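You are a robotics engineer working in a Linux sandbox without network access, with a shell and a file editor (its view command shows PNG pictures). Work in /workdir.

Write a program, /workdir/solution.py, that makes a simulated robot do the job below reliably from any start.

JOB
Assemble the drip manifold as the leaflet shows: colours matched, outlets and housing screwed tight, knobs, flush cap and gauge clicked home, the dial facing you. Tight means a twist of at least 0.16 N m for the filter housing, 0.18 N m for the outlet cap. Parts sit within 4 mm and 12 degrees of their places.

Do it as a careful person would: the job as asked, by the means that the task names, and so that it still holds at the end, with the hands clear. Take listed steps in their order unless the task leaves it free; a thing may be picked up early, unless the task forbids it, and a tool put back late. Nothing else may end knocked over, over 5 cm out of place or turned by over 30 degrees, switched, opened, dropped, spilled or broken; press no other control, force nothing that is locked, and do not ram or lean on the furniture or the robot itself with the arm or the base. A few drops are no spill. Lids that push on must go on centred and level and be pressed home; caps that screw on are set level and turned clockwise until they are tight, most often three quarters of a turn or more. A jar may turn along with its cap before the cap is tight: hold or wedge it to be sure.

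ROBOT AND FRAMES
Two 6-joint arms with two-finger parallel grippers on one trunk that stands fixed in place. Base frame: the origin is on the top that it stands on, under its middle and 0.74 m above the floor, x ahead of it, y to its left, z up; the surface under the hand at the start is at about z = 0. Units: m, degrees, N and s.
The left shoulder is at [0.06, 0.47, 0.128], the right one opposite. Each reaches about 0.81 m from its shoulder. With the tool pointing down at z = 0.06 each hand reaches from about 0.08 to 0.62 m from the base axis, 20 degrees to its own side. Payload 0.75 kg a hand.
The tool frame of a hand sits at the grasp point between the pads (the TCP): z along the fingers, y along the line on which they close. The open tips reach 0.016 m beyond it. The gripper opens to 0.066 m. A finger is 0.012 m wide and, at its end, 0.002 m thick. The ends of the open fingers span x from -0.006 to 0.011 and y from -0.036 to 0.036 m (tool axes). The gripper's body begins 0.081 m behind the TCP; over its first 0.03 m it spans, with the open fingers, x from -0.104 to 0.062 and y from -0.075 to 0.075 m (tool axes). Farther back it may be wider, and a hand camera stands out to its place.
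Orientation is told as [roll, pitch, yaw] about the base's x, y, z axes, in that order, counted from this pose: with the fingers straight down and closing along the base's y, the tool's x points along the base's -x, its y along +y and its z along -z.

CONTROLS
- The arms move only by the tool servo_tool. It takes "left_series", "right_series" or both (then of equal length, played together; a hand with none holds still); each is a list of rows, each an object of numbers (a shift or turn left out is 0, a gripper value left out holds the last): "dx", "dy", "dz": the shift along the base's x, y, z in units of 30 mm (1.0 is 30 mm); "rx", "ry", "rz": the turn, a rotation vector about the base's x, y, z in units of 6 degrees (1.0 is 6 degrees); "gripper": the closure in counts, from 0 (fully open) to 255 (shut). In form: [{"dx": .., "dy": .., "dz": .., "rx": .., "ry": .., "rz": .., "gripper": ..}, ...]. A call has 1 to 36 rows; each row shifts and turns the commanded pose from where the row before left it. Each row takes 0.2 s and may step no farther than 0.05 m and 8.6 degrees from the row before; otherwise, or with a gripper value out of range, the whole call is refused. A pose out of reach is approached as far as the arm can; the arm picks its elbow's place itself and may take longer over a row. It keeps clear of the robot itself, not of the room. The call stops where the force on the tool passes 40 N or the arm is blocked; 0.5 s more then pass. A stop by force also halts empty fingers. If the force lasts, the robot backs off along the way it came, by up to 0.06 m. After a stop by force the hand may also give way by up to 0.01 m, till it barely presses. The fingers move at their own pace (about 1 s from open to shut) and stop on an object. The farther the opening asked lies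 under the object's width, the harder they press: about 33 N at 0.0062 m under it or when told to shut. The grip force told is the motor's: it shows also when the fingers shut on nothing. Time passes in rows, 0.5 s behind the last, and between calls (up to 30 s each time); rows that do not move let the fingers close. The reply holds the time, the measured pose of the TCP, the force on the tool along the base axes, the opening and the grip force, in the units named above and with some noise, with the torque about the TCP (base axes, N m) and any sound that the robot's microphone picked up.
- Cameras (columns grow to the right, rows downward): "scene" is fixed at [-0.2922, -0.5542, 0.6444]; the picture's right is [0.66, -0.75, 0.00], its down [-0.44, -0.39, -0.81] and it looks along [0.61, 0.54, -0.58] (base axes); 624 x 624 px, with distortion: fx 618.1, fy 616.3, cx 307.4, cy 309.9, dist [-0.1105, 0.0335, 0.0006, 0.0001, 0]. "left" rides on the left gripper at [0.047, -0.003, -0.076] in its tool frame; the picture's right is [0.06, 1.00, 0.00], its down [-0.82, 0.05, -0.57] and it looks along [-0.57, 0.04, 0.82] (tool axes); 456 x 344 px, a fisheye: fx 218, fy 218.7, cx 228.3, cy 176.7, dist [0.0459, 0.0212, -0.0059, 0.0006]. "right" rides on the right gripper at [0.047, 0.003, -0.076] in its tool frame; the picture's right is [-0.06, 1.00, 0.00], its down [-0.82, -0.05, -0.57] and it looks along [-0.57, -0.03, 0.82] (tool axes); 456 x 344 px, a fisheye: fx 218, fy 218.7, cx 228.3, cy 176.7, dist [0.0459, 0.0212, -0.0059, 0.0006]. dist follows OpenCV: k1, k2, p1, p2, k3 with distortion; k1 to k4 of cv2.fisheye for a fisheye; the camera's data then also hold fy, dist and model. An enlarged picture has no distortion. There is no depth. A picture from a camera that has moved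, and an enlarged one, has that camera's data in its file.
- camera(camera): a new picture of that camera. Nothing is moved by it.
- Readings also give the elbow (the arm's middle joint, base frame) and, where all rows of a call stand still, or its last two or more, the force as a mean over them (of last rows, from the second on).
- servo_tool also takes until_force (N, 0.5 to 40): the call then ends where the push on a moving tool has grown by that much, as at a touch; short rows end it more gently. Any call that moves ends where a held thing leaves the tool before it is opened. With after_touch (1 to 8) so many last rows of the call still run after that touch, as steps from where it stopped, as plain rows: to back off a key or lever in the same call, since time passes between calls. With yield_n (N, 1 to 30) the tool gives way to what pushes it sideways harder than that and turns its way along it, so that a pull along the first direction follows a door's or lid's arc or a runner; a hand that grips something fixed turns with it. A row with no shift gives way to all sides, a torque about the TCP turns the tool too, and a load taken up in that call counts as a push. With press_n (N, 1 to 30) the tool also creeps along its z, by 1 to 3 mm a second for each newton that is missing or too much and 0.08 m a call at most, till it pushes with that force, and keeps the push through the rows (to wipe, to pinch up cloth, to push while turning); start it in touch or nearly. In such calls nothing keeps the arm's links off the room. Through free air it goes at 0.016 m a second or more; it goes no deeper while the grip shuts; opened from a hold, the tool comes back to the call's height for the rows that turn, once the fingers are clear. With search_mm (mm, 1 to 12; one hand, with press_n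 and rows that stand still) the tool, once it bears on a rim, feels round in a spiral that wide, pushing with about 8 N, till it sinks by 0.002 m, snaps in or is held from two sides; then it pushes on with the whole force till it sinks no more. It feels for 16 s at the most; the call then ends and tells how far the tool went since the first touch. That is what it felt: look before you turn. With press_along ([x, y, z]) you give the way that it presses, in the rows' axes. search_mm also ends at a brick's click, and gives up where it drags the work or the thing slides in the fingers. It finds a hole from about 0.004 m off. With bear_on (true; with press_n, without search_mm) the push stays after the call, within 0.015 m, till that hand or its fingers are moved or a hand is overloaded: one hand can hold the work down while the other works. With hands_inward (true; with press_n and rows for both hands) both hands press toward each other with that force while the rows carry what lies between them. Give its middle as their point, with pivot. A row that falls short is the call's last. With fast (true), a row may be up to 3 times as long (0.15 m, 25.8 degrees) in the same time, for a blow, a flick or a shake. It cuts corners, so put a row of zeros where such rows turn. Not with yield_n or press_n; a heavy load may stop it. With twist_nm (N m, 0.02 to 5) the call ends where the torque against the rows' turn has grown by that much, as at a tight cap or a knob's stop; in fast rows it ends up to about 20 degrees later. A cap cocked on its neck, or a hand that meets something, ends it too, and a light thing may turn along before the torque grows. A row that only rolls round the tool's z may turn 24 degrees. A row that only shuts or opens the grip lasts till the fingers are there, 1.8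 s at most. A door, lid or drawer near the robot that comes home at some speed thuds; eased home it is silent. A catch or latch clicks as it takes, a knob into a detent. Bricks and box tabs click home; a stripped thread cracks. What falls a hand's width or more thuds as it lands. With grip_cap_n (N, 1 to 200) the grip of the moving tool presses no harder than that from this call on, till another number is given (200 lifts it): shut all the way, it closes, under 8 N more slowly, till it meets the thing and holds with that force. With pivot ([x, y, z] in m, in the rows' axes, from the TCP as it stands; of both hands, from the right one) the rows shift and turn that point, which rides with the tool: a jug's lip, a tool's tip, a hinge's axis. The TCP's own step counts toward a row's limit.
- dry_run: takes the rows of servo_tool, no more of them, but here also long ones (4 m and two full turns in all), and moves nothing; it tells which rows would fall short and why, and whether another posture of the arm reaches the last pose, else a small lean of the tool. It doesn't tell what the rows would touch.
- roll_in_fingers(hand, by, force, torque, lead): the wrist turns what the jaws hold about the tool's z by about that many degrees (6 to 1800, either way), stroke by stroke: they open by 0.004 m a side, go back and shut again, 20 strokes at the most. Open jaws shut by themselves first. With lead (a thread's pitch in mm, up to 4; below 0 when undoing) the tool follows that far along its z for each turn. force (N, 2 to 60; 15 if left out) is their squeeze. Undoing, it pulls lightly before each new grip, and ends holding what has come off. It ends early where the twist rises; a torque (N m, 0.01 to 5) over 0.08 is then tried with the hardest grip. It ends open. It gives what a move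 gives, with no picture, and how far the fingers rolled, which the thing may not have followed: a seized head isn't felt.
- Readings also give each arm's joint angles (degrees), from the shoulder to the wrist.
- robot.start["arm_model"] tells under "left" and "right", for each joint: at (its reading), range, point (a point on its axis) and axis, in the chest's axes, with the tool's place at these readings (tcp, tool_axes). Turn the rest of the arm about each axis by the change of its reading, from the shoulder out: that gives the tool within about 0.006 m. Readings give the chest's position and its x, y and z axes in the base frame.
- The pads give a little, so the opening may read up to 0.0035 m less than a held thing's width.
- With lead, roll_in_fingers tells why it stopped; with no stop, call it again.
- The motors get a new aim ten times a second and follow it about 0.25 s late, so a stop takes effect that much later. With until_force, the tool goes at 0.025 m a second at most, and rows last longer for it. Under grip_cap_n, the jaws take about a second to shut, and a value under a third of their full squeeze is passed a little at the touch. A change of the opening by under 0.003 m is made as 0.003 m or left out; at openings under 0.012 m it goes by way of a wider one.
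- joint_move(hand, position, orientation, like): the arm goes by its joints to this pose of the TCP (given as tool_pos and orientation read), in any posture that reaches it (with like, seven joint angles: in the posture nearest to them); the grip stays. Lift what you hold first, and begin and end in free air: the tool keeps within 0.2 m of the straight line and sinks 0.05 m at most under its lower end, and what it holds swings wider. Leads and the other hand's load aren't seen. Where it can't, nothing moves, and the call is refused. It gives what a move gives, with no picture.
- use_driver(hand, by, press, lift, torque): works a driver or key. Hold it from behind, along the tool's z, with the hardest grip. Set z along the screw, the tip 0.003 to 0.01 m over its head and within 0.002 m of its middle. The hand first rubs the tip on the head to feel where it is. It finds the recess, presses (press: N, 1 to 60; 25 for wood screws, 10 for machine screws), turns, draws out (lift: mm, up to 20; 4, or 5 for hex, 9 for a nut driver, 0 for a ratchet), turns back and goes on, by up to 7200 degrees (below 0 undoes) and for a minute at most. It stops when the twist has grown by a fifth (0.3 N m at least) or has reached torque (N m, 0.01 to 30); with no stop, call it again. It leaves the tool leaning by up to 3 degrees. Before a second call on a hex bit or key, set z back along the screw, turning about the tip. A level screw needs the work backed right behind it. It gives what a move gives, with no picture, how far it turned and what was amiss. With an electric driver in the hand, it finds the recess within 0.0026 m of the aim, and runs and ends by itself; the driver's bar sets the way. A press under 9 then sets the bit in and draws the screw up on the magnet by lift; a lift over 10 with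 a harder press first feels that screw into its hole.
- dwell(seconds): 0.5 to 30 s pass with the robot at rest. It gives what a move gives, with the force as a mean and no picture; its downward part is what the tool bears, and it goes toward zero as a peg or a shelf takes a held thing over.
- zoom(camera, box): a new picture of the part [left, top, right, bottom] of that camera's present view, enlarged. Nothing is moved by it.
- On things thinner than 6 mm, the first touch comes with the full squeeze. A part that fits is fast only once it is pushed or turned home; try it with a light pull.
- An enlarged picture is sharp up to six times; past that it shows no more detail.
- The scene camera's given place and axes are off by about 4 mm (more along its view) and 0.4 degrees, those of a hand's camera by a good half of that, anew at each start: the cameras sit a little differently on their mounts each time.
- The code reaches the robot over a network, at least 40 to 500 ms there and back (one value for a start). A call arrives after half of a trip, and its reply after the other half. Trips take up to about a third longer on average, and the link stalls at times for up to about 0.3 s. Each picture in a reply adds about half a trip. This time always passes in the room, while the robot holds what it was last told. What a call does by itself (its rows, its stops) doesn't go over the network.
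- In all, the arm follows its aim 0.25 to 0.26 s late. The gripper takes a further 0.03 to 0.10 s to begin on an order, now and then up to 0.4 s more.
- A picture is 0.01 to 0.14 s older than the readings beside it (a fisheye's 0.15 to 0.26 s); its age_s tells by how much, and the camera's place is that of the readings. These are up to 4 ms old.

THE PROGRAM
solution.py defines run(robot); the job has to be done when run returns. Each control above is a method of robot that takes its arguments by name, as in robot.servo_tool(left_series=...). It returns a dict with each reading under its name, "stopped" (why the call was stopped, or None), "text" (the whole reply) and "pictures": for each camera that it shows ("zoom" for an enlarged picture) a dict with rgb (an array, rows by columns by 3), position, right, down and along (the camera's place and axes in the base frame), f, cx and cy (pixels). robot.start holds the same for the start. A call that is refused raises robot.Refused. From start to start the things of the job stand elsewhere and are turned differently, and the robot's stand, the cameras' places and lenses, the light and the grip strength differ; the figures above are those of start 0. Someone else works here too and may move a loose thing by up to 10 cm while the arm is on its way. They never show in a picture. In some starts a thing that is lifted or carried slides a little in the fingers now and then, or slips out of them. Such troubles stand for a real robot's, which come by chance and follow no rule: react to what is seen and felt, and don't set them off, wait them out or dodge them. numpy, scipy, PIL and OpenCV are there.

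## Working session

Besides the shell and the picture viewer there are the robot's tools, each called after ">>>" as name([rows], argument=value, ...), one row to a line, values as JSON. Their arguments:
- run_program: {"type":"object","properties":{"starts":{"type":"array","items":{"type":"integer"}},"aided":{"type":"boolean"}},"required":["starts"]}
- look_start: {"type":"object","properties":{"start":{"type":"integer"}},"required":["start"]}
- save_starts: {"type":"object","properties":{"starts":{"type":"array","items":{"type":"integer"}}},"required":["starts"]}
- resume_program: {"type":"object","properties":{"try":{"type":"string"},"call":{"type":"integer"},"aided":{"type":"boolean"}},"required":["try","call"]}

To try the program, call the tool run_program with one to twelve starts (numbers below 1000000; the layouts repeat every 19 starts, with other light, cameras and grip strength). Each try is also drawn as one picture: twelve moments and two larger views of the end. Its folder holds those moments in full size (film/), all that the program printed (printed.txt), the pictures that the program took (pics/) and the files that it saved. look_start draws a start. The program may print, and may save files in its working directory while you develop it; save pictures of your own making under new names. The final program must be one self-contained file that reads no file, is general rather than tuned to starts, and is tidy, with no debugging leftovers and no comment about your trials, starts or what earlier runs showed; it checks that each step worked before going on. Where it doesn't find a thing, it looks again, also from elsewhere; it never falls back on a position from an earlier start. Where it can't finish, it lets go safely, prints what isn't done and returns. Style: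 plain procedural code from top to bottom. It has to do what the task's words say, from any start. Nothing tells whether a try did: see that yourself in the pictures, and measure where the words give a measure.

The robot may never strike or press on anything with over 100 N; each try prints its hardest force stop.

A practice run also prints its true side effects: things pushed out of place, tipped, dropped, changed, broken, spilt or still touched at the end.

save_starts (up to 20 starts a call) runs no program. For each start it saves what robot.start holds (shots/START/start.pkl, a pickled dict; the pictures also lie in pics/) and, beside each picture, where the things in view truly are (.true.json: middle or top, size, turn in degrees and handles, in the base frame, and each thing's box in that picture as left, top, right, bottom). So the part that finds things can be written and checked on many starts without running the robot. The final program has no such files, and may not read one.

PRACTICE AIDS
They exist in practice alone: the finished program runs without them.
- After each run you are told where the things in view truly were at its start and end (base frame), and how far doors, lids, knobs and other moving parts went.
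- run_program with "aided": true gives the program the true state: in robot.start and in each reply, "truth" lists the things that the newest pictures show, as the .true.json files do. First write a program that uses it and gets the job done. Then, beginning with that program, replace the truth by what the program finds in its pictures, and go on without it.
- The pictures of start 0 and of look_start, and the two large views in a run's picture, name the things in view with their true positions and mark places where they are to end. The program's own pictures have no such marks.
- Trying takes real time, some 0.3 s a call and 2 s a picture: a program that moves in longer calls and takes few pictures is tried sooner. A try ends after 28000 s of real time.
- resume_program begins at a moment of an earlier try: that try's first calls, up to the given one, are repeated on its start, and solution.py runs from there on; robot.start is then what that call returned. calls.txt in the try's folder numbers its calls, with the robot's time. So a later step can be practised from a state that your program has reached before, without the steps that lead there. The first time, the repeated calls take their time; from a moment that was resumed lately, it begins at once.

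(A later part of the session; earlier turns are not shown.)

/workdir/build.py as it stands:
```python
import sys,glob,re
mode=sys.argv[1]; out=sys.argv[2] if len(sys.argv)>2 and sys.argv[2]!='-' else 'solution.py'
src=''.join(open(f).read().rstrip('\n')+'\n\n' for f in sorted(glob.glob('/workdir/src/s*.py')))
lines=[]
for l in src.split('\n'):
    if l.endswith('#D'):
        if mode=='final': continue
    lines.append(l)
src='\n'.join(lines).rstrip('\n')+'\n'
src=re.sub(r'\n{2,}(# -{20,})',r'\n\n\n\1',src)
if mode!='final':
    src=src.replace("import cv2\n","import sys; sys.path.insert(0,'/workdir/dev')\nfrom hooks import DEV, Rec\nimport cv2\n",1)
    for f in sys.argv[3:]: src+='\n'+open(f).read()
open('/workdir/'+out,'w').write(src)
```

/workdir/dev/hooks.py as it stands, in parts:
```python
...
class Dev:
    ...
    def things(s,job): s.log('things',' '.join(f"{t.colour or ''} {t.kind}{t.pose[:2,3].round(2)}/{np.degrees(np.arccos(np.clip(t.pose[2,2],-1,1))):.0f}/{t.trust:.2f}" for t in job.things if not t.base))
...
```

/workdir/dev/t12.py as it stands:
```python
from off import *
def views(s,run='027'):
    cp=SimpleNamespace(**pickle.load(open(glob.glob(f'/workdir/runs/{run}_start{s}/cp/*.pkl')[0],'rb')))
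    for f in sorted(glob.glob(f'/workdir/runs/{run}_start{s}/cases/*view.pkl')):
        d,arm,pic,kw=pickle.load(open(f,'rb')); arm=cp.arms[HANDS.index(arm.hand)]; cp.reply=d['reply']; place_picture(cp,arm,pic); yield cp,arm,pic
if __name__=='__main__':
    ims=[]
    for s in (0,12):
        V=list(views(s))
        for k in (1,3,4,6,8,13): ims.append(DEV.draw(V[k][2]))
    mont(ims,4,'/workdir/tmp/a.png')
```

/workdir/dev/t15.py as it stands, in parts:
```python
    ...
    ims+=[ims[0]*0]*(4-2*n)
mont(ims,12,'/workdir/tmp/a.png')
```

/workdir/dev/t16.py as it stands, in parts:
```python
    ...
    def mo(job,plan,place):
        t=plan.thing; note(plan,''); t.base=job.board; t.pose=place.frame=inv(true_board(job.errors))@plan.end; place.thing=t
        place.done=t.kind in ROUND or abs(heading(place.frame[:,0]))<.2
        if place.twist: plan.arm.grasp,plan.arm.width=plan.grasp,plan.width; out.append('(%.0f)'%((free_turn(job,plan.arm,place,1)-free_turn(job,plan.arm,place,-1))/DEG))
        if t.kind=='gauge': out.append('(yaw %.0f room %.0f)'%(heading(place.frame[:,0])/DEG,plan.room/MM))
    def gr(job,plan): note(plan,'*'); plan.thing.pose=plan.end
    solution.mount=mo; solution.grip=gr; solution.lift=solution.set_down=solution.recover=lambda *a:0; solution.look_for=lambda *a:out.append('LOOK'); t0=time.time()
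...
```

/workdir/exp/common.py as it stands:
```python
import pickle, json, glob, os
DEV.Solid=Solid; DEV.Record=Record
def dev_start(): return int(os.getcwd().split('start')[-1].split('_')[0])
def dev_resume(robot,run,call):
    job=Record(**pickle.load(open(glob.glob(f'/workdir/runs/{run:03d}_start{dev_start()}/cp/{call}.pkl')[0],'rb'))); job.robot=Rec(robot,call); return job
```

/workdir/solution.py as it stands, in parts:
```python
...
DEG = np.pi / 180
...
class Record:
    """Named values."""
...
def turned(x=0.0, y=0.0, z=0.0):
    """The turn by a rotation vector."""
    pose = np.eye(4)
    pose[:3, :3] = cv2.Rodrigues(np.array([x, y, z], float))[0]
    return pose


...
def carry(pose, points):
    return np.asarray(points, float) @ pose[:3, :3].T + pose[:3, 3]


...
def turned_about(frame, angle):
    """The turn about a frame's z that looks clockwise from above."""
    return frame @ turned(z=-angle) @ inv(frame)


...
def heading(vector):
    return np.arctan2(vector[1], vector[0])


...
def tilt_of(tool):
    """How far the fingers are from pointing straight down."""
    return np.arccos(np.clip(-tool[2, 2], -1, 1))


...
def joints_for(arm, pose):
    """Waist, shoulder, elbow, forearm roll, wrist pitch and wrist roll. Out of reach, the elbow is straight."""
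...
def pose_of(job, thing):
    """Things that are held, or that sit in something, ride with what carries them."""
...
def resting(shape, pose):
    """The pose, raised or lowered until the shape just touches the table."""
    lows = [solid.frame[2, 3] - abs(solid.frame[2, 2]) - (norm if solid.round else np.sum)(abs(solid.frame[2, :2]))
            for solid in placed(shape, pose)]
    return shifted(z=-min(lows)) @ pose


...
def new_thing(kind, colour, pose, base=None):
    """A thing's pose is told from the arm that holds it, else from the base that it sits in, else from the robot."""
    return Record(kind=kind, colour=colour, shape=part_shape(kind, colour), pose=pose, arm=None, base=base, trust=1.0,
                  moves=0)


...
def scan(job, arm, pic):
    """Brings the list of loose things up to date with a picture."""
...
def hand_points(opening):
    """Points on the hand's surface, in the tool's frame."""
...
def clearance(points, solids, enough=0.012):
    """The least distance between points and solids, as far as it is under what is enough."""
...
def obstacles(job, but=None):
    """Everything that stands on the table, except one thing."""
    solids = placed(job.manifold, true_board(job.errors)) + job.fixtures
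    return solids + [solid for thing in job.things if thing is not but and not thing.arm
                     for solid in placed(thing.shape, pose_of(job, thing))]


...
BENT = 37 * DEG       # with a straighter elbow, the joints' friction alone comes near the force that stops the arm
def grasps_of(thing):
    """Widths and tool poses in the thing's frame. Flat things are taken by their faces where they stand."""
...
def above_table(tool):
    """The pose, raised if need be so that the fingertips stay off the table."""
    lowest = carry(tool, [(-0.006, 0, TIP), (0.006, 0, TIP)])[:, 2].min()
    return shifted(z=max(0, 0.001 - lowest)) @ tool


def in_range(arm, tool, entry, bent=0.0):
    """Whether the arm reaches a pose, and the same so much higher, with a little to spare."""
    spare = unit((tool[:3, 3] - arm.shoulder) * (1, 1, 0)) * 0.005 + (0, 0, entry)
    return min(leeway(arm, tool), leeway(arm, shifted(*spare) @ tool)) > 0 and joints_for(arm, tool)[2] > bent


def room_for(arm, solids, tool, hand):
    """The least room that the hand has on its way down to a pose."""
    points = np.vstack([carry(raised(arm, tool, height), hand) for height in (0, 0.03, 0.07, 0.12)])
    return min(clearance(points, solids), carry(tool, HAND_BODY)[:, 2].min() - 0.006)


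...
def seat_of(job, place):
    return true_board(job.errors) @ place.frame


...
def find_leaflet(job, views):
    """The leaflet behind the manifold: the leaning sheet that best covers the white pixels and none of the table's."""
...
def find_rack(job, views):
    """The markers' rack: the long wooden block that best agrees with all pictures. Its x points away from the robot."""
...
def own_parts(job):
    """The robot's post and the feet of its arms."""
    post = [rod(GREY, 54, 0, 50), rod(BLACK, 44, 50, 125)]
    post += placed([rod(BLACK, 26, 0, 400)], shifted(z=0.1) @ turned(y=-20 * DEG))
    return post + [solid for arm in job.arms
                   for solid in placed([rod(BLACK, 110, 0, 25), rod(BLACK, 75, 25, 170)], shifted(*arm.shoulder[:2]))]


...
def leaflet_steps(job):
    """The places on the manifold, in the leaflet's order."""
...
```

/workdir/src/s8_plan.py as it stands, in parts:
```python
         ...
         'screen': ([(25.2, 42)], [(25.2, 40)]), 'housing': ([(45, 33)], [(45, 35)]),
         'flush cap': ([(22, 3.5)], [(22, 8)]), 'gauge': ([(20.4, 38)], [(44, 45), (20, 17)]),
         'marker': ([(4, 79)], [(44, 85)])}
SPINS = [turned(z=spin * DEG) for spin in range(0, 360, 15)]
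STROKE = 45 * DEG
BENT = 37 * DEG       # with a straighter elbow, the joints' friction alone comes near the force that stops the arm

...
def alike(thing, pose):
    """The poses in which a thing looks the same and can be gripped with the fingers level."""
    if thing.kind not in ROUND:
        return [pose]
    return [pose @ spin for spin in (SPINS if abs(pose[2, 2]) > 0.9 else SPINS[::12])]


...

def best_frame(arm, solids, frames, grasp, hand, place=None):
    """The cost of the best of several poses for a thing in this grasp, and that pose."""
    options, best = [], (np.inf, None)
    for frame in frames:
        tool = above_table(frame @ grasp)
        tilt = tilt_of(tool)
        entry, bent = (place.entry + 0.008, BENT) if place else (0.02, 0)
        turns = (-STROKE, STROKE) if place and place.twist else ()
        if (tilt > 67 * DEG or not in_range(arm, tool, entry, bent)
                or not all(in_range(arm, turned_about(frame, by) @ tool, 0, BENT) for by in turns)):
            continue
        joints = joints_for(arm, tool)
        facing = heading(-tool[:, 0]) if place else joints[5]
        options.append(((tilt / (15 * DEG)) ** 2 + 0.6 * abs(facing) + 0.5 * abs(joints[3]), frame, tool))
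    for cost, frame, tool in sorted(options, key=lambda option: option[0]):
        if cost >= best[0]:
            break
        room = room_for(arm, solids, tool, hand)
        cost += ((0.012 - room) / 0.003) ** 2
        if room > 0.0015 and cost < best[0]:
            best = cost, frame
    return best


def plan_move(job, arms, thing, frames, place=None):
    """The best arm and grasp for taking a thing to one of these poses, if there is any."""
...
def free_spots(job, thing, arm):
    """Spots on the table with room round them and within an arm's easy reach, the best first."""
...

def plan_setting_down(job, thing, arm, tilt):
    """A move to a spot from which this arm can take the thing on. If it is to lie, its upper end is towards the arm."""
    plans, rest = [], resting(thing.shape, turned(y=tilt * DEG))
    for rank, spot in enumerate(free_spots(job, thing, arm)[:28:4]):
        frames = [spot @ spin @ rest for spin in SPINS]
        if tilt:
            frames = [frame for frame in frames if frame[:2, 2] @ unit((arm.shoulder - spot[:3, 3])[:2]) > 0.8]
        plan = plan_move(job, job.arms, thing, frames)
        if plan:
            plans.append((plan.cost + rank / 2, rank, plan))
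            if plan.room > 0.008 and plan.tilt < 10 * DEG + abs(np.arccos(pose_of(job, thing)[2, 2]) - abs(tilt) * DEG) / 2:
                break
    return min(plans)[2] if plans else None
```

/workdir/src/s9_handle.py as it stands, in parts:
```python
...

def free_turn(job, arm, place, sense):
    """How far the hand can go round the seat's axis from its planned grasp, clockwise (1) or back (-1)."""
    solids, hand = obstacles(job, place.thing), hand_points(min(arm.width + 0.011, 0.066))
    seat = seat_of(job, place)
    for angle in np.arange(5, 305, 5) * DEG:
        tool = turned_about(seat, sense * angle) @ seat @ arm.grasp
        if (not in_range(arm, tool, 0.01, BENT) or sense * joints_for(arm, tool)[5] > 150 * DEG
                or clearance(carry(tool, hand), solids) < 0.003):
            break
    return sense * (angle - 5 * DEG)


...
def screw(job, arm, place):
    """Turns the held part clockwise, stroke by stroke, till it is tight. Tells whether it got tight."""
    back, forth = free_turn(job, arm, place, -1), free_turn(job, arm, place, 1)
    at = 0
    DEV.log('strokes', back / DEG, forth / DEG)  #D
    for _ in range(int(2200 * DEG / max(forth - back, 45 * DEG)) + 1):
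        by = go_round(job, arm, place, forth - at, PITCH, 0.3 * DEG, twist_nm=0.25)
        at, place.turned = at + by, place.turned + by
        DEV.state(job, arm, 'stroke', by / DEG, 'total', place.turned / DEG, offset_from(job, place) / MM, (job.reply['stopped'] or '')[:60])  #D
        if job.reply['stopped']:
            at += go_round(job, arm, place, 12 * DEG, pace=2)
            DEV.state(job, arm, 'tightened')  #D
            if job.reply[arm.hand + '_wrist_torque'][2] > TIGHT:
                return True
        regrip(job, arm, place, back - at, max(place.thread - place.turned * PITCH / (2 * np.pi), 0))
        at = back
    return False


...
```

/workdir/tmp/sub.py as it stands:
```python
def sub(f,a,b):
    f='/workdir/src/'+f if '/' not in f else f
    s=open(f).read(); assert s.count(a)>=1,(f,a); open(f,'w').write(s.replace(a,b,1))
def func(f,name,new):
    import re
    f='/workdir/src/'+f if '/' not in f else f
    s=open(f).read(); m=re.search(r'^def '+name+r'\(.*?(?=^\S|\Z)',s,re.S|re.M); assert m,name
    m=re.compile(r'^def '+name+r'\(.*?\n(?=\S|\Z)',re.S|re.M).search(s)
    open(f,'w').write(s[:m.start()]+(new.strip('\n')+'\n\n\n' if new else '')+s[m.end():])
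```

```bash
cd /workdir && cat > dev/t19.py <<'EOF'
from t14 import *
import solution
s=int(sys.argv[1])
V=list(views(s)); job=V[0][0]; job.board=Record(); job.things=[]
job.fixtures=own_parts(job)+find_leaflet(job,[(a,p) for _,a,p in V]); rack=find_rack(job,[(a,p) for _,a,p in V]); job.things=[rack]
for _,arm,pic in V: scan(job,arm,pic)
print([(t.kind,t.pose[:2,3].round(2),round(t.trust,2)) for t in job.things if t.kind in('cap','gauge','stand')])
g=[t for t in job.things if t.kind=='gauge'][0]; arm=job.arms[0]
if s==0:
    so=obstacles(job,g)
    for w,gr in grasps_of(g):
        tool=above_table(g.pose@gr)
        if tilt_of(tool)<50*DEG: print(round(w*1e3),round(tilt_of(tool)/DEG),(joints_for(arm,tool)/DEG).round(),in_range(arm,tool,.02),round(room_for(arm,so,tool,hand_points(w+.012))*1e3,1))
else:
    P=leaflet_steps(job)
    for p in P[:15]: job.things.append(new_thing(p.kind,p.colour,p.frame,job.board))
    so=obstacles(job,g); F=seat_of(job,P[15])
    for yaw in (60,75,90,105,120,135,150):
        for w,gr in grasps_of(g):
            tool=F@turned(z=yaw*DEG)@gr
            if w>.04 and 25*DEG<tilt_of(tool)<55*DEG and tilt_of(g.pose@gr)<67*DEG and abs(joints_for(arm,tool)[5])<170*DEG: print(yaw,round(tilt_of(tool)/DEG),(joints_for(arm,tool)/DEG).round(),in_range(arm,tool,.023,BENT),round(room_for(arm,so,tool,hand_points(w+.011))*1e3,1))
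EOF
cd dev; python t19.py 2 ; python t19.py 0; python t19.py 12 | head -1
```

```text
[('stand', array([0.27, 0.19]), np.float64(1.02)), ('cap', array([ 0.26, -0.25]), np.float64(0.95)), ('cap', array([0.24, 0.36]), np.float64(0.99)), ('gauge', array([0.19, 0.08]), np.float64(1.05)), ('cap', array([0.12, 0.19]), np.float64(0.98)), ('cap', array([ 0.43, -0.27]), np.float64(0.97)), ('cap', array([0.55, 0.33]), np.float64(0.45)), ('stand', array([ 0.56, -0.38]), np.float64(0.68))]
60 52 [-29.  52.  54. -53.  81. -77.] True -7.5
60 45 [-30.  51.  52. -46.  80. -82.] True -6.9
60 38 [-33.  50.  50. -38.  80. -87.] True -3.2
60 30 [-35.  50.  47. -30.  81. -92.] True 1.0
60 30 [-35.  50.  47. -30.  81.  88.] True 1.0
60 38 [-33.  50.  50. -38.  80.  93.] True -3.2
60 45 [-30.  51.  52. -46.  80.  98.] True -6.9
60 52 [-29.  52.  54. -53.  81. 103.] True -7.5
75 52 [-29.  43.  70. -58.  65. -79.] True -4.7
75 45 [-31.  43.  66. -48.  65. -87.] True -0.5
75 38 [-33.  43.  62. -39.  66. -96.] True 4.8
75 30 [ -36.   44.   58.  -30.   69. -103.] True 9.4
75 30 [-36.  44.  58. -30.  69.  77.] True 9.4
75 38 [-33.  43.  62. -39.  66.  84.] True 4.8
75 45 [-31.  43.  66. -48.  65.  93.] True -0.5
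75 52 [-29.  43.  70. -58.  65. 101.] True -4.7
90 52 [-31.  36.  82. -63.  49. -83.] True 7.0
90 45 [-33.  36.  77. -50.  50. -96.] True 9.3
90 38 [ -35.   37.   72.  -38.   53. -107.] True 12.0
90 30 [ -38.   39.   66.  -28.   58. -117.] True 12.0
90 30 [-38.  39.  66. -28.  58.  63.] True 12.0
90 38 [-35.  37.  72. -38.  53.  73.] True 7.7
90 45 [-33.  36.  77. -50.  50.  84.] True 3.5
90 52 [-31.  36.  82. -63.  49.  97.] True 2.5
105 52 [-35.  31.  91. -69.  33. -88.] True -4.7
105 45 [ -37.   31.   85.  -49.   35. -108.] True -0.5
105 38 [ -38.   33.   79.  -33.   41. -124.] True 4.8
105 30 [ -40.   35.   72.  -22.   49. -135.] True 9.4
105 30 [-40.  35.  72. -22.  49.  45.] True 9.4
105 38 [-38.  33.  79. -33.  41.  56.] True 4.8
105 45 [-37.  31.  85. -49.  35.  72.] True -0.5
105 52 [-35.  31.  91. -69.  33.  92.] True -4.7
120 52 [-41.  28.  96. -71.  16. -98.] False -9.9
120 45 [ -41.   28.   90.  -36.   22. -133.] True -6.9
120 38 [ -42.   30.   83.  -20.   32. -149.] True -3.2
120 30 [ -43.   33.   76.  -12.   43. -157.] True 1.0
120 30 [-43.  33.  76. -12.  43.  23.] True 1.0
120 38 [-42.  30.  83. -20.  32.  31.] True -3.2
120 45 [-41.  28.  90. -36.  22.  47.] True -6.9
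120 52 [-41.  28.  96. -71.  16.  82.] False -12.2
135 52 [-47.  27.  98.  34.   4. 144.] False -11.5
135 30 [-47.  33.  77.   2.  41.  -3.] True -3.4
135 38 [-47.  30.  85.   3.  28.  -5.] True -5.3
135 45 [-47.  28.  92.   7.  16.  -8.] False -0.9
135 52 [-47.  27.  98.  34.   4. -36.] False 12.0
150 52 [-53.  28.  95.  71.  20.  95.] True -10.8
150 45 [-52.  29.  89.  41.  25. 125.] True -8.4
150 38 [-51.  31.  83.  24.  34. 142.] True -7.0
150 30 [-50.  34.  75.  15.  44. 151.] True -5.7
150 30 [-50.  34.  75.  15.  44. -29.] True -5.7
150 38 [-51.  31.  83.  24.  34. -38.] True -7.0
150 45 [-52.  29.  89.  41.  25. -55.] True -8.4
150 52 [-53.  28.  95.  71.  20. -85.] True -10.8
[('cap', array([ 0.27, -0.13]), np.float64(0.98)), ('gauge', array([0.27, 0.25]), np.float64(1.06)), ('stand', array([0.21, 0.25]), np.float64(1.02)), ('cap', array([0.35, 0.37]), np.float64(1.03)), ('cap', array([0.26, 0.44]), np.float64(1.01)), ('cap', array([ 0.16, -0.03]), np.float64(0.96))]
44 45 [-53.  38.  96.  13.  89.  14.] True -7.5
44 38 [-52.  33. 100.  12.  83.  15.] True -5.7
44 30 [-51.  28. 105.  11.  76.  16.] True -3.9
44 23 [-49.  23. 110.   9.  69.  18.] True -4.0
44 15 [-48.  18. 114.   7.  61.  21.] True -3.9
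44 7 [-45.  14. 119.   4.  54.  24.] True -3.7
44 0 [-43.   9. 124.  -0.  46.  30.] True -3.4
44 8 [-39.   6. 129.  -6.  39.  38.] True -2.9
44 15 [-36.   3. 134. -17.  32.  50.] True -2.4
44 23 [-31.   1. 138. -33.  28.  69.] True -2.1
44 30 [-26.   0. 143. -56.  26.  95.] True -2.2
44 38 [-20.   2. 146. -78.  30. 122.] True -2.1
44 45 [-14.   5. 150. -93.  37. 143.] True -1.9
44 45 [-14.   5. 150. -93.  37. -37.] True -1.9
44 38 [-20.   2. 146. -78.  30. -58.] True -2.1
44 30 [-26.   0. 143. -56.  26. -85.] True -2.2
44 23 [ -31.    1.  138.  -33.   28. -111.] True -2.1
44 15 [ -36.    3.  134.  -17.   32. -130.] True -2.4
44 8 [ -39.    6.  129.   -6.   39. -142.] True -2.9
44 0 [ -43.    9.  124.    0.   46. -150.] True -3.4
44 8 [ -45.   14.  119.    4.   54. -156.] True -3.7
44 15 [ -48.   18.  114.    7.   61. -159.] True -3.9
44 23 [ -49.   23.  110.    9.   69. -162.] True -4.0
44 30 [ -51.   28.  105.   11.   76. -164.] True -3.9
44 38 [ -52.   33.  100.   12.   83. -165.] True -5.7
44 45 [ -53.   38.   96.   13.   89. -166.] True -7.5
20 45 [-55.  42.  89.  13.  93.  14.] True -6.7
20 38 [-54.  37.  94.  11.  86.  14.] True 0.0
20 30 [-53.  32.  99.  10.  78.  15.] True -0.3
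20 23 [-51.  27. 104.   8.  71.  17.] True -0.5
20 15 [-50.  22. 109.   6.  63.  19.] True -0.7
20 7 [-48.  17. 114.   4.  55.  22.] True -0.9
20 0 [-45.  13. 119.  -0.  47.  27.] True -1.1
20 0 [ -45.   13.  119.    0.   47. -153.] True -1.1
20 8 [ -48.   17.  114.    4.   55. -158.] True -0.9
20 15 [ -50.   22.  109.    6.   63. -161.] True -0.7
20 23 [ -51.   27.  104.    8.   71. -163.] True -0.5
20 30 [ -53.   32.   99.   10.   78. -165.] True -0.3
20 38 [ -54.   37.   94.   11.   86. -166.] True 0.0
20 45 [ -55.   42.   89.   13.   93. -166.] True 0.5
[('stand', array([0.27, 0.2 ]), np.float64(1.05)), ('cap', array([ 0.31, -0.11]), np.float64(1.02)), ('cap', array([ 0.3 , -0.04]), np.float64(1.01)), ('gauge', array([0.25, 0.36]), np.float64(1.07)), ('cap', array([0.15, 0.17]), np.float64(1.0)), ('cap', array([ 0.13, -0.  ]), np.float64(0.61))]
```

```bash
cd /workdir && cat > tmp/ed.py <<'EOF'
import sys; sys.path.insert(0,'/workdir/tmp')
from sub import *
sub('s8_plan.py','[(44, 45), (20, 17)]','[(44, 45), (11.6, 5.5)]')
sub('s8_plan.py','STROKE = 45 * DEG\n','')
func('s9_handle.py','free_turn','')
func('s8_plan.py','best_frame','''
def free_turn(arm, solids, seat, grasp, hand):
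    """How far the hand can go round a seat's axis from a grasp: back (below zero) and clockwise."""
    limits = []
    for sense in (-1, 1):
        for angle in np.arange(10, 310, 10) * sense * DEG:
            tool = turned_about(seat, angle) @ seat @ grasp
            if (not in_range(arm, tool, 0.01, BENT) or sense * joints_for(arm, tool)[5] > 152 * DEG
                    or clearance(carry(tool, hand), solids) < 0.003):
                break
        limits.append(angle - sense * 10 * DEG)
    return limits


def best_frame(arm, solids, frames, grasp, hand, place=None):
    """The cost of the best of several poses for a thing in this grasp, and that pose."""
    entry, bent = (place.entry + 0.008, BENT) if place else (0.02, 0)
    options, best = [], (np.inf, None)
    for frame in frames:
        tool = above_table(frame @ grasp)
        if tilt_of(tool) < 67 * DEG and in_range(arm, tool, entry, bent):
            joints = joints_for(arm, tool)
            facing = heading(-tool[:, 0]) if place else joints[5]
            options.append(((tilt_of(tool) / (15 * DEG)) ** 2 + 0.6 * abs(facing) + 0.5 * abs(joints[3]), frame, tool))
    for cost, frame, tool in sorted(options, key=lambda option: option[0]):
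        if cost >= best[0]:
            break
        room = room_for(arm, solids, tool, hand)
        cost += ((0.012 - room) / 0.003) ** 2
        if room > 0.0015 and cost < best[0]:
            best = cost, frame
    if place and place.twist and best[0] < np.inf:
        back, forth = free_turn(arm, solids, best[1], grasp, hand)
        return best[0] + (200 * DEG / (forth - back + DEG)) ** 2, best[1]
    return best
''')
func('s8_plan.py','plan_setting_down','''
def plan_setting_down(job, thing, arm, tilt):
    """A move to a spot from which this arm can take the thing on: from above, or, if it is to lie, by its upper end."""
    def handy(frame):
        return any(best_frame(arm, solids, alike(thing, frame), grasp, hand_points(min(width + 0.02, 0.066)))[0]
                   < (20 if tilt else 3) for width, grasp in onward)

    rest, solids, plans = resting(thing.shape, turned(y=tilt * DEG)), obstacles(job, thing), []
    onward = [(width, grasp) for width, grasp in grasps_of(new_thing(thing.kind, thing.colour, rest))
              if abs(tilt_of(grasp) - 37.5 * DEG * bool(tilt)) < DEG and width > 0.015]
    for rank, spot in enumerate(free_spots(job, thing, arm)[:48:4]):
        frames = [spot @ spin @ rest for spin in SPINS]
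        frames = list(filter(handy, frames)) if tilt else frames * handy(frames[0])
        plan = plan_move(job, job.arms, thing, frames) if frames else None
        if plan:
            plans.append((plan.cost + rank / 2, rank, plan))
            if plan.room > 0.008 and plan.tilt < 10 * DEG + abs(np.arccos(pose_of(job, thing)[2, 2]) - abs(tilt) * DEG) / 2:
                break
    return min(plans)[2] if plans else None
''')
sub('s9_handle.py','''    back, forth = free_turn(job, arm, place, -1), free_turn(job, arm, place, 1)
''','''    hand = hand_points(min(arm.width + 0.011, 0.066))
    back, forth = free_turn(arm, obstacles(job, place.thing), seat_of(job, place), arm.grasp, hand)
''')
sub('/workdir/dev/t16.py',"(free_turn(job,plan.arm,place,1)-free_turn(job,plan.arm,place,-1))/DEG","np.ptp(free_turn(plan.arm,obstacles(job,t),plan.end,plan.grasp,hand_points(plan.width+.011)))/DEG")
sub('/workdir/dev/t16.py',"plan.thing.pose=plan.end","plan.thing.pose=plan.end; plan.thing.trust=1")
EOF
python tmp/ed.py; python build.py dev solution.py exp/common.py
cd dev; (python t16.py 0 1 2 3 4 > ../tmp/o1 2>&1 &  python t16.py 5 7 8 10 12 > ../tmp/o2 2>&1; wait); cat ../tmp/o1 ../tmp/o2 | uniq | sed 's/|kno.*|ins [^|]*|cap/|cap/; s/|mar.*//' | cut -c1-700
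```

```text
there is no way to take the gauge; trying again
no gauge is to be seen; trying again
0 21 |cap l/8/8/4 (120) |cap r/0/0/1 (300) |cap r/0/0/1 (290) |cap l*/0/0/0 r/0/0/1 (300) |scr l/0/0/0 |hou l*/36/60/24 l/0/0/0 (290) |flu l/0/0/10 |gau LOOK LOOK LOOK LOOK LOOK LOOK LOOK LOOK FAIL 
1 14 |cap r/15/15/5 (130) |cap r/0/0/1 (300) |cap r/0/0/1 (290) |cap r/15/15/3 (280) |scr l/0/0/0 |hou l*/44/52/24 l/0/0/1 (290) |flu l/0/0/10 |gau l/45/45/22 (yaw 90 room 9) l/15/15/5 (yaw 0 room 12) 
there is no way to take the gauge; trying again
no gauge is to be seen; trying again
2 19 |cap l/23/23/9 (100) |cap r/8/8/5 (110) |cap r/7/7/2 (300) |cap r/30/30/10 (190) |scr l/8/8/1 |hou l*/36/60/31 l/0/0/0 (300) |flu l/0/0/10 |gau LOOK LOOK LOOK LOOK LOOK LOOK LOOK LOOK FAIL 
3 15 |cap l/15/15/6 (120) |cap r/15/15/6 (120) |cap r/0/0/1 (290) |cap l*/0/0/0 r/0/0/1 (300) |scr l/0/0/0 |hou l*/36/60/35 l/0/0/1 (300) |flu l/0/0/10 |gau l/45/45/21 (yaw 90 room 9) l/0/0/3 (yaw -0 room 12) 
there is no way to take the gauge; trying again
no gauge is to be seen; trying again
4 15 |cap l/23/23/9 (100) |cap r/15/15/5 (130) |cap r/0/0/1 (290) |cap r/0/0/1 (290) |scr l/0/0/0 |hou l*/44/52/23 l/0/0/1 (300) |flu l/0/0/10 |gau LOOK LOOK LOOK LOOK LOOK LOOK LOOK LOOK FAIL 
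5 12 |cap l/0/0/1 (290) |cap l/15/15/8 (90) |cap r/8/8/3 (140) |cap r/8/8/2 (290) |scr l/0/0/0 |hou l*/44/52/24 l/0/0/1 (290) |flu l/0/0/10 |gau l/45/45/24 (yaw 90 room 9) l/0/0/3 (yaw 0 room 12) 
there is no way to take the gauge; trying again
no gauge is to be seen; trying again
7 19 |cap l/23/23/10 (100) |cap r/8/8/4 (120) |cap r/0/0/1 (290) |cap r/0/0/1 (290) |scr l/0/0/0 |hou l*/36/60/24 l/0/0/0 (300) |flu l/0/0/10 |gau LOOK LOOK LOOK LOOK LOOK LOOK LOOK LOOK FAIL 
there is no way to take the gauge; trying again
no gauge is to be seen; trying again
8 21 |cap l/0/0/1 (290) |cap r/8/8/5 (110) |cap r/0/0/1 (300) |cap r/0/0/1 (290) |scr l/0/0/0 |hou l*/36/60/24 l/0/0/0 (290) |flu l/0/0/10 |gau LOOK LOOK LOOK LOOK LOOK LOOK LOOK LOOK FAIL 
10 13 |cap l/23/23/10 (100) |cap r/8/8/5 (110) |cap r/0/0/1 (290) |cap r/0/0/1 (290) |scr l/0/0/0 |hou l*/44/52/23 l/0/0/0 (300) |flu l/0/0/10 |gau l/45/45/22 (yaw 90 room 9) l/8/8/4 (yaw 0 room 12) 
there is no way to take the gauge; trying again
no gauge is to be seen; trying again
12 23 |cap r/8/8/4 (120) |cap r/0/0/1 (300) |cap r/23/23/6 (290) |cap LOOK l*/15/15/3 r*/45/45/23 r/0/0/1 (290) |scr l/8/8/1 |hou l*/36/60/25 l/15/15/5 (130) |flu l/8/8/12 |gau LOOK LOOK LOOK LOOK LOOK LOOK LOOK LOOK FAIL 
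```

```bash
cd /workdir; ls; wc -l src/*; cat src/s8_plan.py
```

```text
build.py
dev
exp
pics
runs
shots
solution.py
src
start0
tmp
v.sh
  103 src/s1_math.py
  260 src/s2_vision.py
   59 src/s3_shapes.py
  166 src/s4_arm.py
  103 src/s5_sight.py
  255 src/s6_find.py
  134 src/s7_move.py
  144 src/s8_plan.py
  308 src/s9_handle.py
  157 src/sa_survey.py
  164 src/sb_run.py
 1853 total
# ---------------------------------------------------------------- planning a move

# How a kind of thing is gripped, standing and otherwise: its width there and the fingertips' height on it (mm).
GRIPS = {'knob': ([(24.8, 3.5)], [(24.8, 8)]), 'insert': ([(25, 18)], [(25, 20.5)]), 'cap': ([(36, 7)], [(36, 12)]),
         'screen': ([(25.2, 42)], [(25.2, 40)]), 'housing': ([(45, 33)], [(45, 35)]),
         'flush cap': ([(22, 3.5)], [(22, 8)]), 'gauge': ([(20.4, 38)], [(44, 45), (11.6, 5.5)]),
         'marker': ([(4, 79)], [(44, 85)])}
SPINS = [turned(z=spin * DEG) for spin in range(0, 360, 15)]
BENT = 37 * DEG       # with a straighter elbow, the joints' friction alone comes near the force that stops the arm


def grasps_of(thing):
    """Widths and tool poses in the thing's frame. Flat things are taken by their faces where they stand."""
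    upright = is_upright(thing.pose)
    yaws = (0,) if thing.kind in ROUND else (90, -90) if upright else (0, 180)
    for width, tips in np.array(GRIPS[thing.kind][not upright]) * MM:
        hand = hand_points(width + 0.004)
        for yaw, lean in product(np.array(yaws) * DEG, np.arange(-150, 151, 7.5) * DEG):
            if upright:
                grasp = pointing((0, 0, tips + 0.006 * abs(np.sin(lean))), yaw, lean) @ shifted(z=-TIP)
            else:
                grasp = pointing((0, 0, tips), yaw, lean) @ shifted(z=0.003 - TIP)
            if clearance(carry(grasp, hand), thing.shape) > 0:
                yield width, grasp


def alike(thing, pose):
    """The poses in which a thing looks the same and can be gripped with the fingers level."""
    if thing.kind not in ROUND:
        return [pose]
    return [pose @ spin for spin in (SPINS if abs(pose[2, 2]) > 0.9 else SPINS[::12])]


def above_table(tool):
    """The pose, raised if need be so that the fingertips stay off the table."""
    lowest = carry(tool, [(-0.006, 0, TIP), (0.006, 0, TIP)])[:, 2].min()
    return shifted(z=max(0, 0.001 - lowest)) @ tool


def in_range(arm, tool, entry, bent=0.0):
    """Whether the arm reaches a pose, and the same so much higher, with a little to spare."""
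    spare = unit((tool[:3, 3] - arm.shoulder) * (1, 1, 0)) * 0.005 + (0, 0, entry)
    return min(leeway(arm, tool), leeway(arm, shifted(*spare) @ tool)) > 0 and joints_for(arm, tool)[2] > bent


def room_for(arm, solids, tool, hand):
    """The least room that the hand has on its way down to a pose."""
    points = np.vstack([carry(raised(arm, tool, height), hand) for height in (0, 0.03, 0.07, 0.12)])
    return min(clearance(points, solids), carry(tool, HAND_BODY)[:, 2].min() - 0.006)


def free_turn(arm, solids, seat, grasp, hand):
    """How far the hand can go round a seat's axis from a grasp: back (below zero) and clockwise."""
    limits = []
    for sense in (-1, 1):
        for angle in np.arange(10, 310, 10) * sense * DEG:
            tool = turned_about(seat, angle) @ seat @ grasp
            if (not in_range(arm, tool, 0.01, BENT) or sense * joints_for(arm, tool)[5] > 152 * DEG
                    or clearance(carry(tool, hand), solids) < 0.003):
                break
        limits.append(angle - sense * 10 * DEG)
    return limits


def best_frame(arm, solids, frames, grasp, hand, place=None):
    """The cost of the best of several poses for a thing in this grasp, and that pose."""
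    entry, bent = (place.entry + 0.008, BENT) if place else (0.02, 0)
    options, best = [], (np.inf, None)
    for frame in frames:
        tool = above_table(frame @ grasp)
        if tilt_of(tool) < 67 * DEG and in_range(arm, tool, entry, bent):
            joints = joints_for(arm, tool)
            facing = heading(-tool[:, 0]) if place else joints[5]
            options.append(((tilt_of(tool) / (15 * DEG)) ** 2 + 0.6 * abs(facing) + 0.5 * abs(joints[3]), frame, tool))
    for cost, frame, tool in sorted(options, key=lambda option: option[0]):
        if cost >= best[0]:
            break
        room = room_for(arm, solids, tool, hand)
        cost += ((0.012 - room) / 0.003) ** 2
        if room > 0.0015 and cost < best[0]:
            best = cost, frame
    if place and place.twist and best[0] < np.inf:
        back, forth = free_turn(arm, solids, best[1], grasp, hand)
        return best[0] + (200 * DEG / (forth - back + DEG)) ** 2, best[1]
    return best


def plan_move(job, arms, thing, frames, place=None):
    """The best arm and grasp for taking a thing to one of these poses, if there is any."""
    def least_cost(grip):
        return sum((tilt_of(frame @ grip[1]) / (15 * DEG)) ** 2 for frame in (pose, frames[0]))

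    solids, pose, best = obstacles(job, thing), pose_of(job, thing), None
    for width, grasp in sorted(grasps_of(thing), key=least_cost):
        if least_cost((width, grasp)) > (best.cost if best else 42):
            break
        for arm, gap in product(arms, (0.02, 0.012)):
            opening = min(width + gap, 0.066)
            leaving = hand_points(min(width + 0.011, 0.066))
            cost, start = best_frame(arm, solids, alike(thing, pose), grasp, hand_points(opening),
                                     place if thing.base is job.board else None)
            more, end = best_frame(arm, solids, frames, grasp, leaving, place) if cost < np.inf else (np.inf, None)
            cost += more + 2 * (gap < 0.02)
            if cost < (best.cost if best else np.inf):
                best = Record(cost=cost, arm=arm, thing=thing, grasp=grasp, start=start, end=end, width=width,
                              opening=opening, room=room_for(arm, solids, end @ grasp, leaving),
                              tilt=tilt_of(end @ grasp))
    return best


def free_spots(job, thing, arm):
    """Spots on the table with room round them and within an arm's easy reach, the best first."""
    solids, spots = obstacles(job, thing), []
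    here = pose_of(job, thing)[:3, 3]
    near = here if norm((here - arm.shoulder)[:2]) < 0.5 else (0.22, 0)
    for x in np.arange(0.1, 0.5, 0.02):
        for y in np.arange(-0.4, 0.41, 0.02):
            if 0.24 < np.hypot(x - arm.shoulder[0], y - arm.shoulder[1]) < 0.55:
                room = clearance(np.array([(x, y, 0.01), (x, y, 0.06)]), solids, 0.07)
                if room > 0.035:
                    spots.append((np.hypot(x - near[0], y - near[1]) - 3 * room, x, y))
    return [shifted(x, y) for _, x, y in sorted(spots)]


def plan_setting_down(job, thing, arm, tilt):
    """A move to a spot from which this arm can take the thing on: from above, or, if it is to lie, by its upper end."""
    def handy(frame):
        return any(best_frame(arm, solids, alike(thing, frame), grasp, hand_points(min(width + 0.02, 0.066)))[0]
                   < (20 if tilt else 3) for width, grasp in onward)

    rest, solids, plans = resting(thing.shape, turned(y=tilt * DEG)), obstacles(job, thing), []
    onward = [(width, grasp) for width, grasp in grasps_of(new_thing(thing.kind, thing.colour, rest))
              if abs(tilt_of(grasp) - 37.5 * DEG * bool(tilt)) < DEG and width > 0.015]
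    for rank, spot in enumerate(free_spots(job, thing, arm)[:48:4]):
        frames = [spot @ spin @ rest for spin in SPINS]
        frames = list(filter(handy, frames)) if tilt else frames * handy(frames[0])
        plan = plan_move(job, job.arms, thing, frames) if frames else None
        if plan:
            plans.append((plan.cost + rank / 2, rank, plan))
            if plan.room > 0.008 and plan.tilt < 10 * DEG + abs(np.arccos(pose_of(job, thing)[2, 2]) - abs(tilt) * DEG) / 2:
                break
    return min(plans)[2] if plans else None
```

```bash
cd /workdir; cat src/sb_run.py
```

```text
# ---------------------------------------------------------------- the job

# Heights (mm) of each part's lower end: at home, surely inside, at the rim, and clear of everything.
HEIGHTS = {'knob': (47, 52, 56, 56), 'insert': (62.5, 68, 78, 78), 'cap': (67.5, 76, 87.5, 87.5),
           'screen': (58, 65, 74.2, 74.2), 'housing': (63.5, 72.5, 74.2, 116), 'flush cap': (123, 127.5, 131.5, 131.5),
           'gauge': (57.5, 65, 72.2, 72.2), 'marker': (22, 32, 42.3, 42.3)}


def new_place(kind, colour, x, y):
    seat, inside, mouth, entry = np.array(HEIGHTS[kind]) * MM
    frame = shifted(x * MM, y * MM, seat)
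    return Record(kind=kind, colour=colour, frame=frame, frames=[frame @ spin for spin in SPINS] if kind in ROUND else [frame],
                  inside=inside - seat, mouth=mouth - seat, entry=entry - seat, thread=0.0065, turned=0.0,
                  click=kind in ('knob', 'flush cap', 'gauge'), twist=kind in ('cap', 'housing'), thing=None, done=False)


def leaflet_steps(job):
    """The places on the manifold, in the leaflet's order."""
    lines = list(zip(job.labels, LINES))
    return ([new_place('knob', None, VALVE_X, y) for _, y in lines]
            + [new_place('insert', colour, 0, y) for colour, y in lines]
            + [new_place('cap', None, 0, y) for _, y in lines]
            + [new_place(kind, None, 0, FILTER_Y) for kind in ('screen', 'housing', 'flush cap')]
            + [new_place('gauge', None, 0, PORT_Y)]
            + [new_place('marker', colour, RAIL_X, y) for colour, y in lines])


def serving_arms(job, place):
    """The arms that reach a place well, the nearer one first."""
    def distance(arm):
        return norm((seat_of(job, place)[:3, 3] - arm.shoulder)[:2])

    near, far = sorted(job.arms, key=distance)
    limit = 0.56 if place.twist else 0.61 if place.kind in ROUND else 0.8
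    return [near, far] if distance(far) < limit else [near]


def plan_mounting(job, thing, place):
    """A move to the place. The gauge lies on its dial, so it can only go in sideways, to be turned later."""
    frames = [true_board(job.errors) @ frame for frame in place.frames]
    if thing.kind == 'gauge' and not is_upright(thing.pose):
        frames = [frames[0] @ turned(z=yaw * DEG) for yaw in (90, 75, 105)]
    return plan_move(job, serving_arms(job, place), thing, frames, place)


def mount(job, plan, place):
    arm, thing, seated = plan.arm, plan.thing, plan.thing.base is job.board
    grip(job, plan)
    place.frame, place.thing = inv(true_board(job.errors)) @ plan.end, thing
    if seated:
        go_round(job, arm, place, difference(plan.end, pose_of(job, thing))[5] * -1, pace=4)
        DEV.state(job, arm, 'turned', difference(plan.end, pose_of(job, thing))[3:] / DEG)  #D
        sink(job, arm, place)
    else:
        lift(job, arm)
        put_in(job, arm, place)
    if thing.kind not in ROUND and abs(heading(place.frame[:, 0])) > 10 * DEG:
        loosen(job, arm, job.board, place.frame @ shifted(z=offset_from(job, place)[2]))
        height_seen(job, arm, place)  #D
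        withdraw(job, arm)
    else:
        finish(job, arm, place)


def prepare(job, thing, place):
    """Sets a thing down anew: upright if it can be, and where the arm that mounts it can take it."""
    pose, arm, plan = pose_of(job, thing), serving_arms(job, place)[0], None
    if thing.kind in ROUND and pose[2, 2] > -0.7:
        plan = plan_setting_down(job, thing, arm, 0)
    if not plan and not is_upright(pose):
        plan = plan_setting_down(job, thing, arm, max(KINDS[thing.kind][1][:2], key=abs))
    if not plan:
        thing.trust -= 0.3
        raise Trouble('there is no way to take the %s' % thing.kind)
    grip(job, plan)
    lift(job, plan.arm)
    set_down(job, plan.arm, plan.end)
    thing.moves += 1


def suitable(job, place):
    return [thing for thing in job.things if (thing.kind, thing.colour) == (place.kind, place.colour)
            and thing.base is not job.board and thing.trust > 0.45]


def look_for(job, place):
    """Looks the table over, first near where the last thing went missing, till a part for the place turns up."""
    def distance(option):
        arm, (x, y, *_) = option
        return norm(job.last_seen[:2] - (x - 0.1, y * arm.side))

    for arm, view in sorted(product(job.arms, TABLE_VIEWS + BOARD_VIEWS + SPARE_VIEWS), key=distance):
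        pic = view_from(job, arm, *view)
        sight_board(job, arm, pic)
        scan(job, arm, pic)
        DEV.things(job)  #D
        if any(thing.trust > 0.7 for thing in suitable(job, place)):
            return


def advance(job, place):
    """Makes the next move towards having the right part home in a place."""
    thing, arm = place.thing, serving_arms(job, place)[0]
    if not thing or thing.base is not job.board:
        if not any(thing.trust > 0.7 for thing in suitable(job, place)):
            look_for(job, place)
        if not suitable(job, place):
            raise Trouble('no %s is to be seen' % place.kind)
        thing = min(suitable(job, place),
                    key=lambda thing: norm(middle_of(job, thing) - arm.shoulder) + 3 * max(0.8 - thing.trust, 0))
    job.last_seen = middle_of(job, thing)
    plan = plan_mounting(job, thing, place) if is_upright(thing.pose) or thing.kind not in ROUND else None
    if plan and (plan.tilt < (32 if thing.kind in ROUND else 47) * DEG or thing.base or thing.moves > 1):
        mount(job, plan, place)
    else:
        prepare(job, thing, place)


def recover(job):
    """Empties the hands and takes them up. What has left the fingers is forgotten, to be looked for."""
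    for arm in job.arms:
        thing = arm.held
        if thing and job.reply[arm.hand + '_opening'] > max(arm.width - 0.009, 0.0005):
            relax(job, arm)
            withdraw(job, arm)
            set_down(job, arm, resting(thing.shape, moved_to(pose_of(job, thing), free_spots(job, thing, arm)[0][:3, 3])))
        elif thing:
            job.things.remove(thing)
            job.last_seen, thing.arm, arm.held = tool_pose(job, arm)[:3, 3], None, None
        if tool_pose(job, arm)[2, 3] < OVERHEAD:
            set_grip(job, arm, max(job.reply[arm.hand + '_opening'], arm.width + 0.011))
            withdraw(job, arm)


def fill(job, place):
    """Gets the right part home in a place. Tells whether that worked."""
    for _ in range(10):
        try:
            advance(job, place)
        except Trouble as trouble:
            print('%s; trying again' % trouble)
            DEV.log('TROUBLE', trouble); DEV.checkpoint(job, 'trouble')  #D
            recover(job)
        if place.done:
            return True
    return False


def run(robot):
    job = new_job(robot)
    survey(job)
    job.places = leaflet_steps(job)
    work(job)


def work(job):
    for number, place in enumerate(job.places):
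        if not place.done:
            DEV.checkpoint(job, 'STEP %d %s' % (number, place.kind))  #D
            if not fill(job, place):
                print('Not done: the %s, and what comes after it.' % place.kind)
                break
    for arm in job.arms:
        travel(job, arm, rest_pose(arm), 0.066)
```

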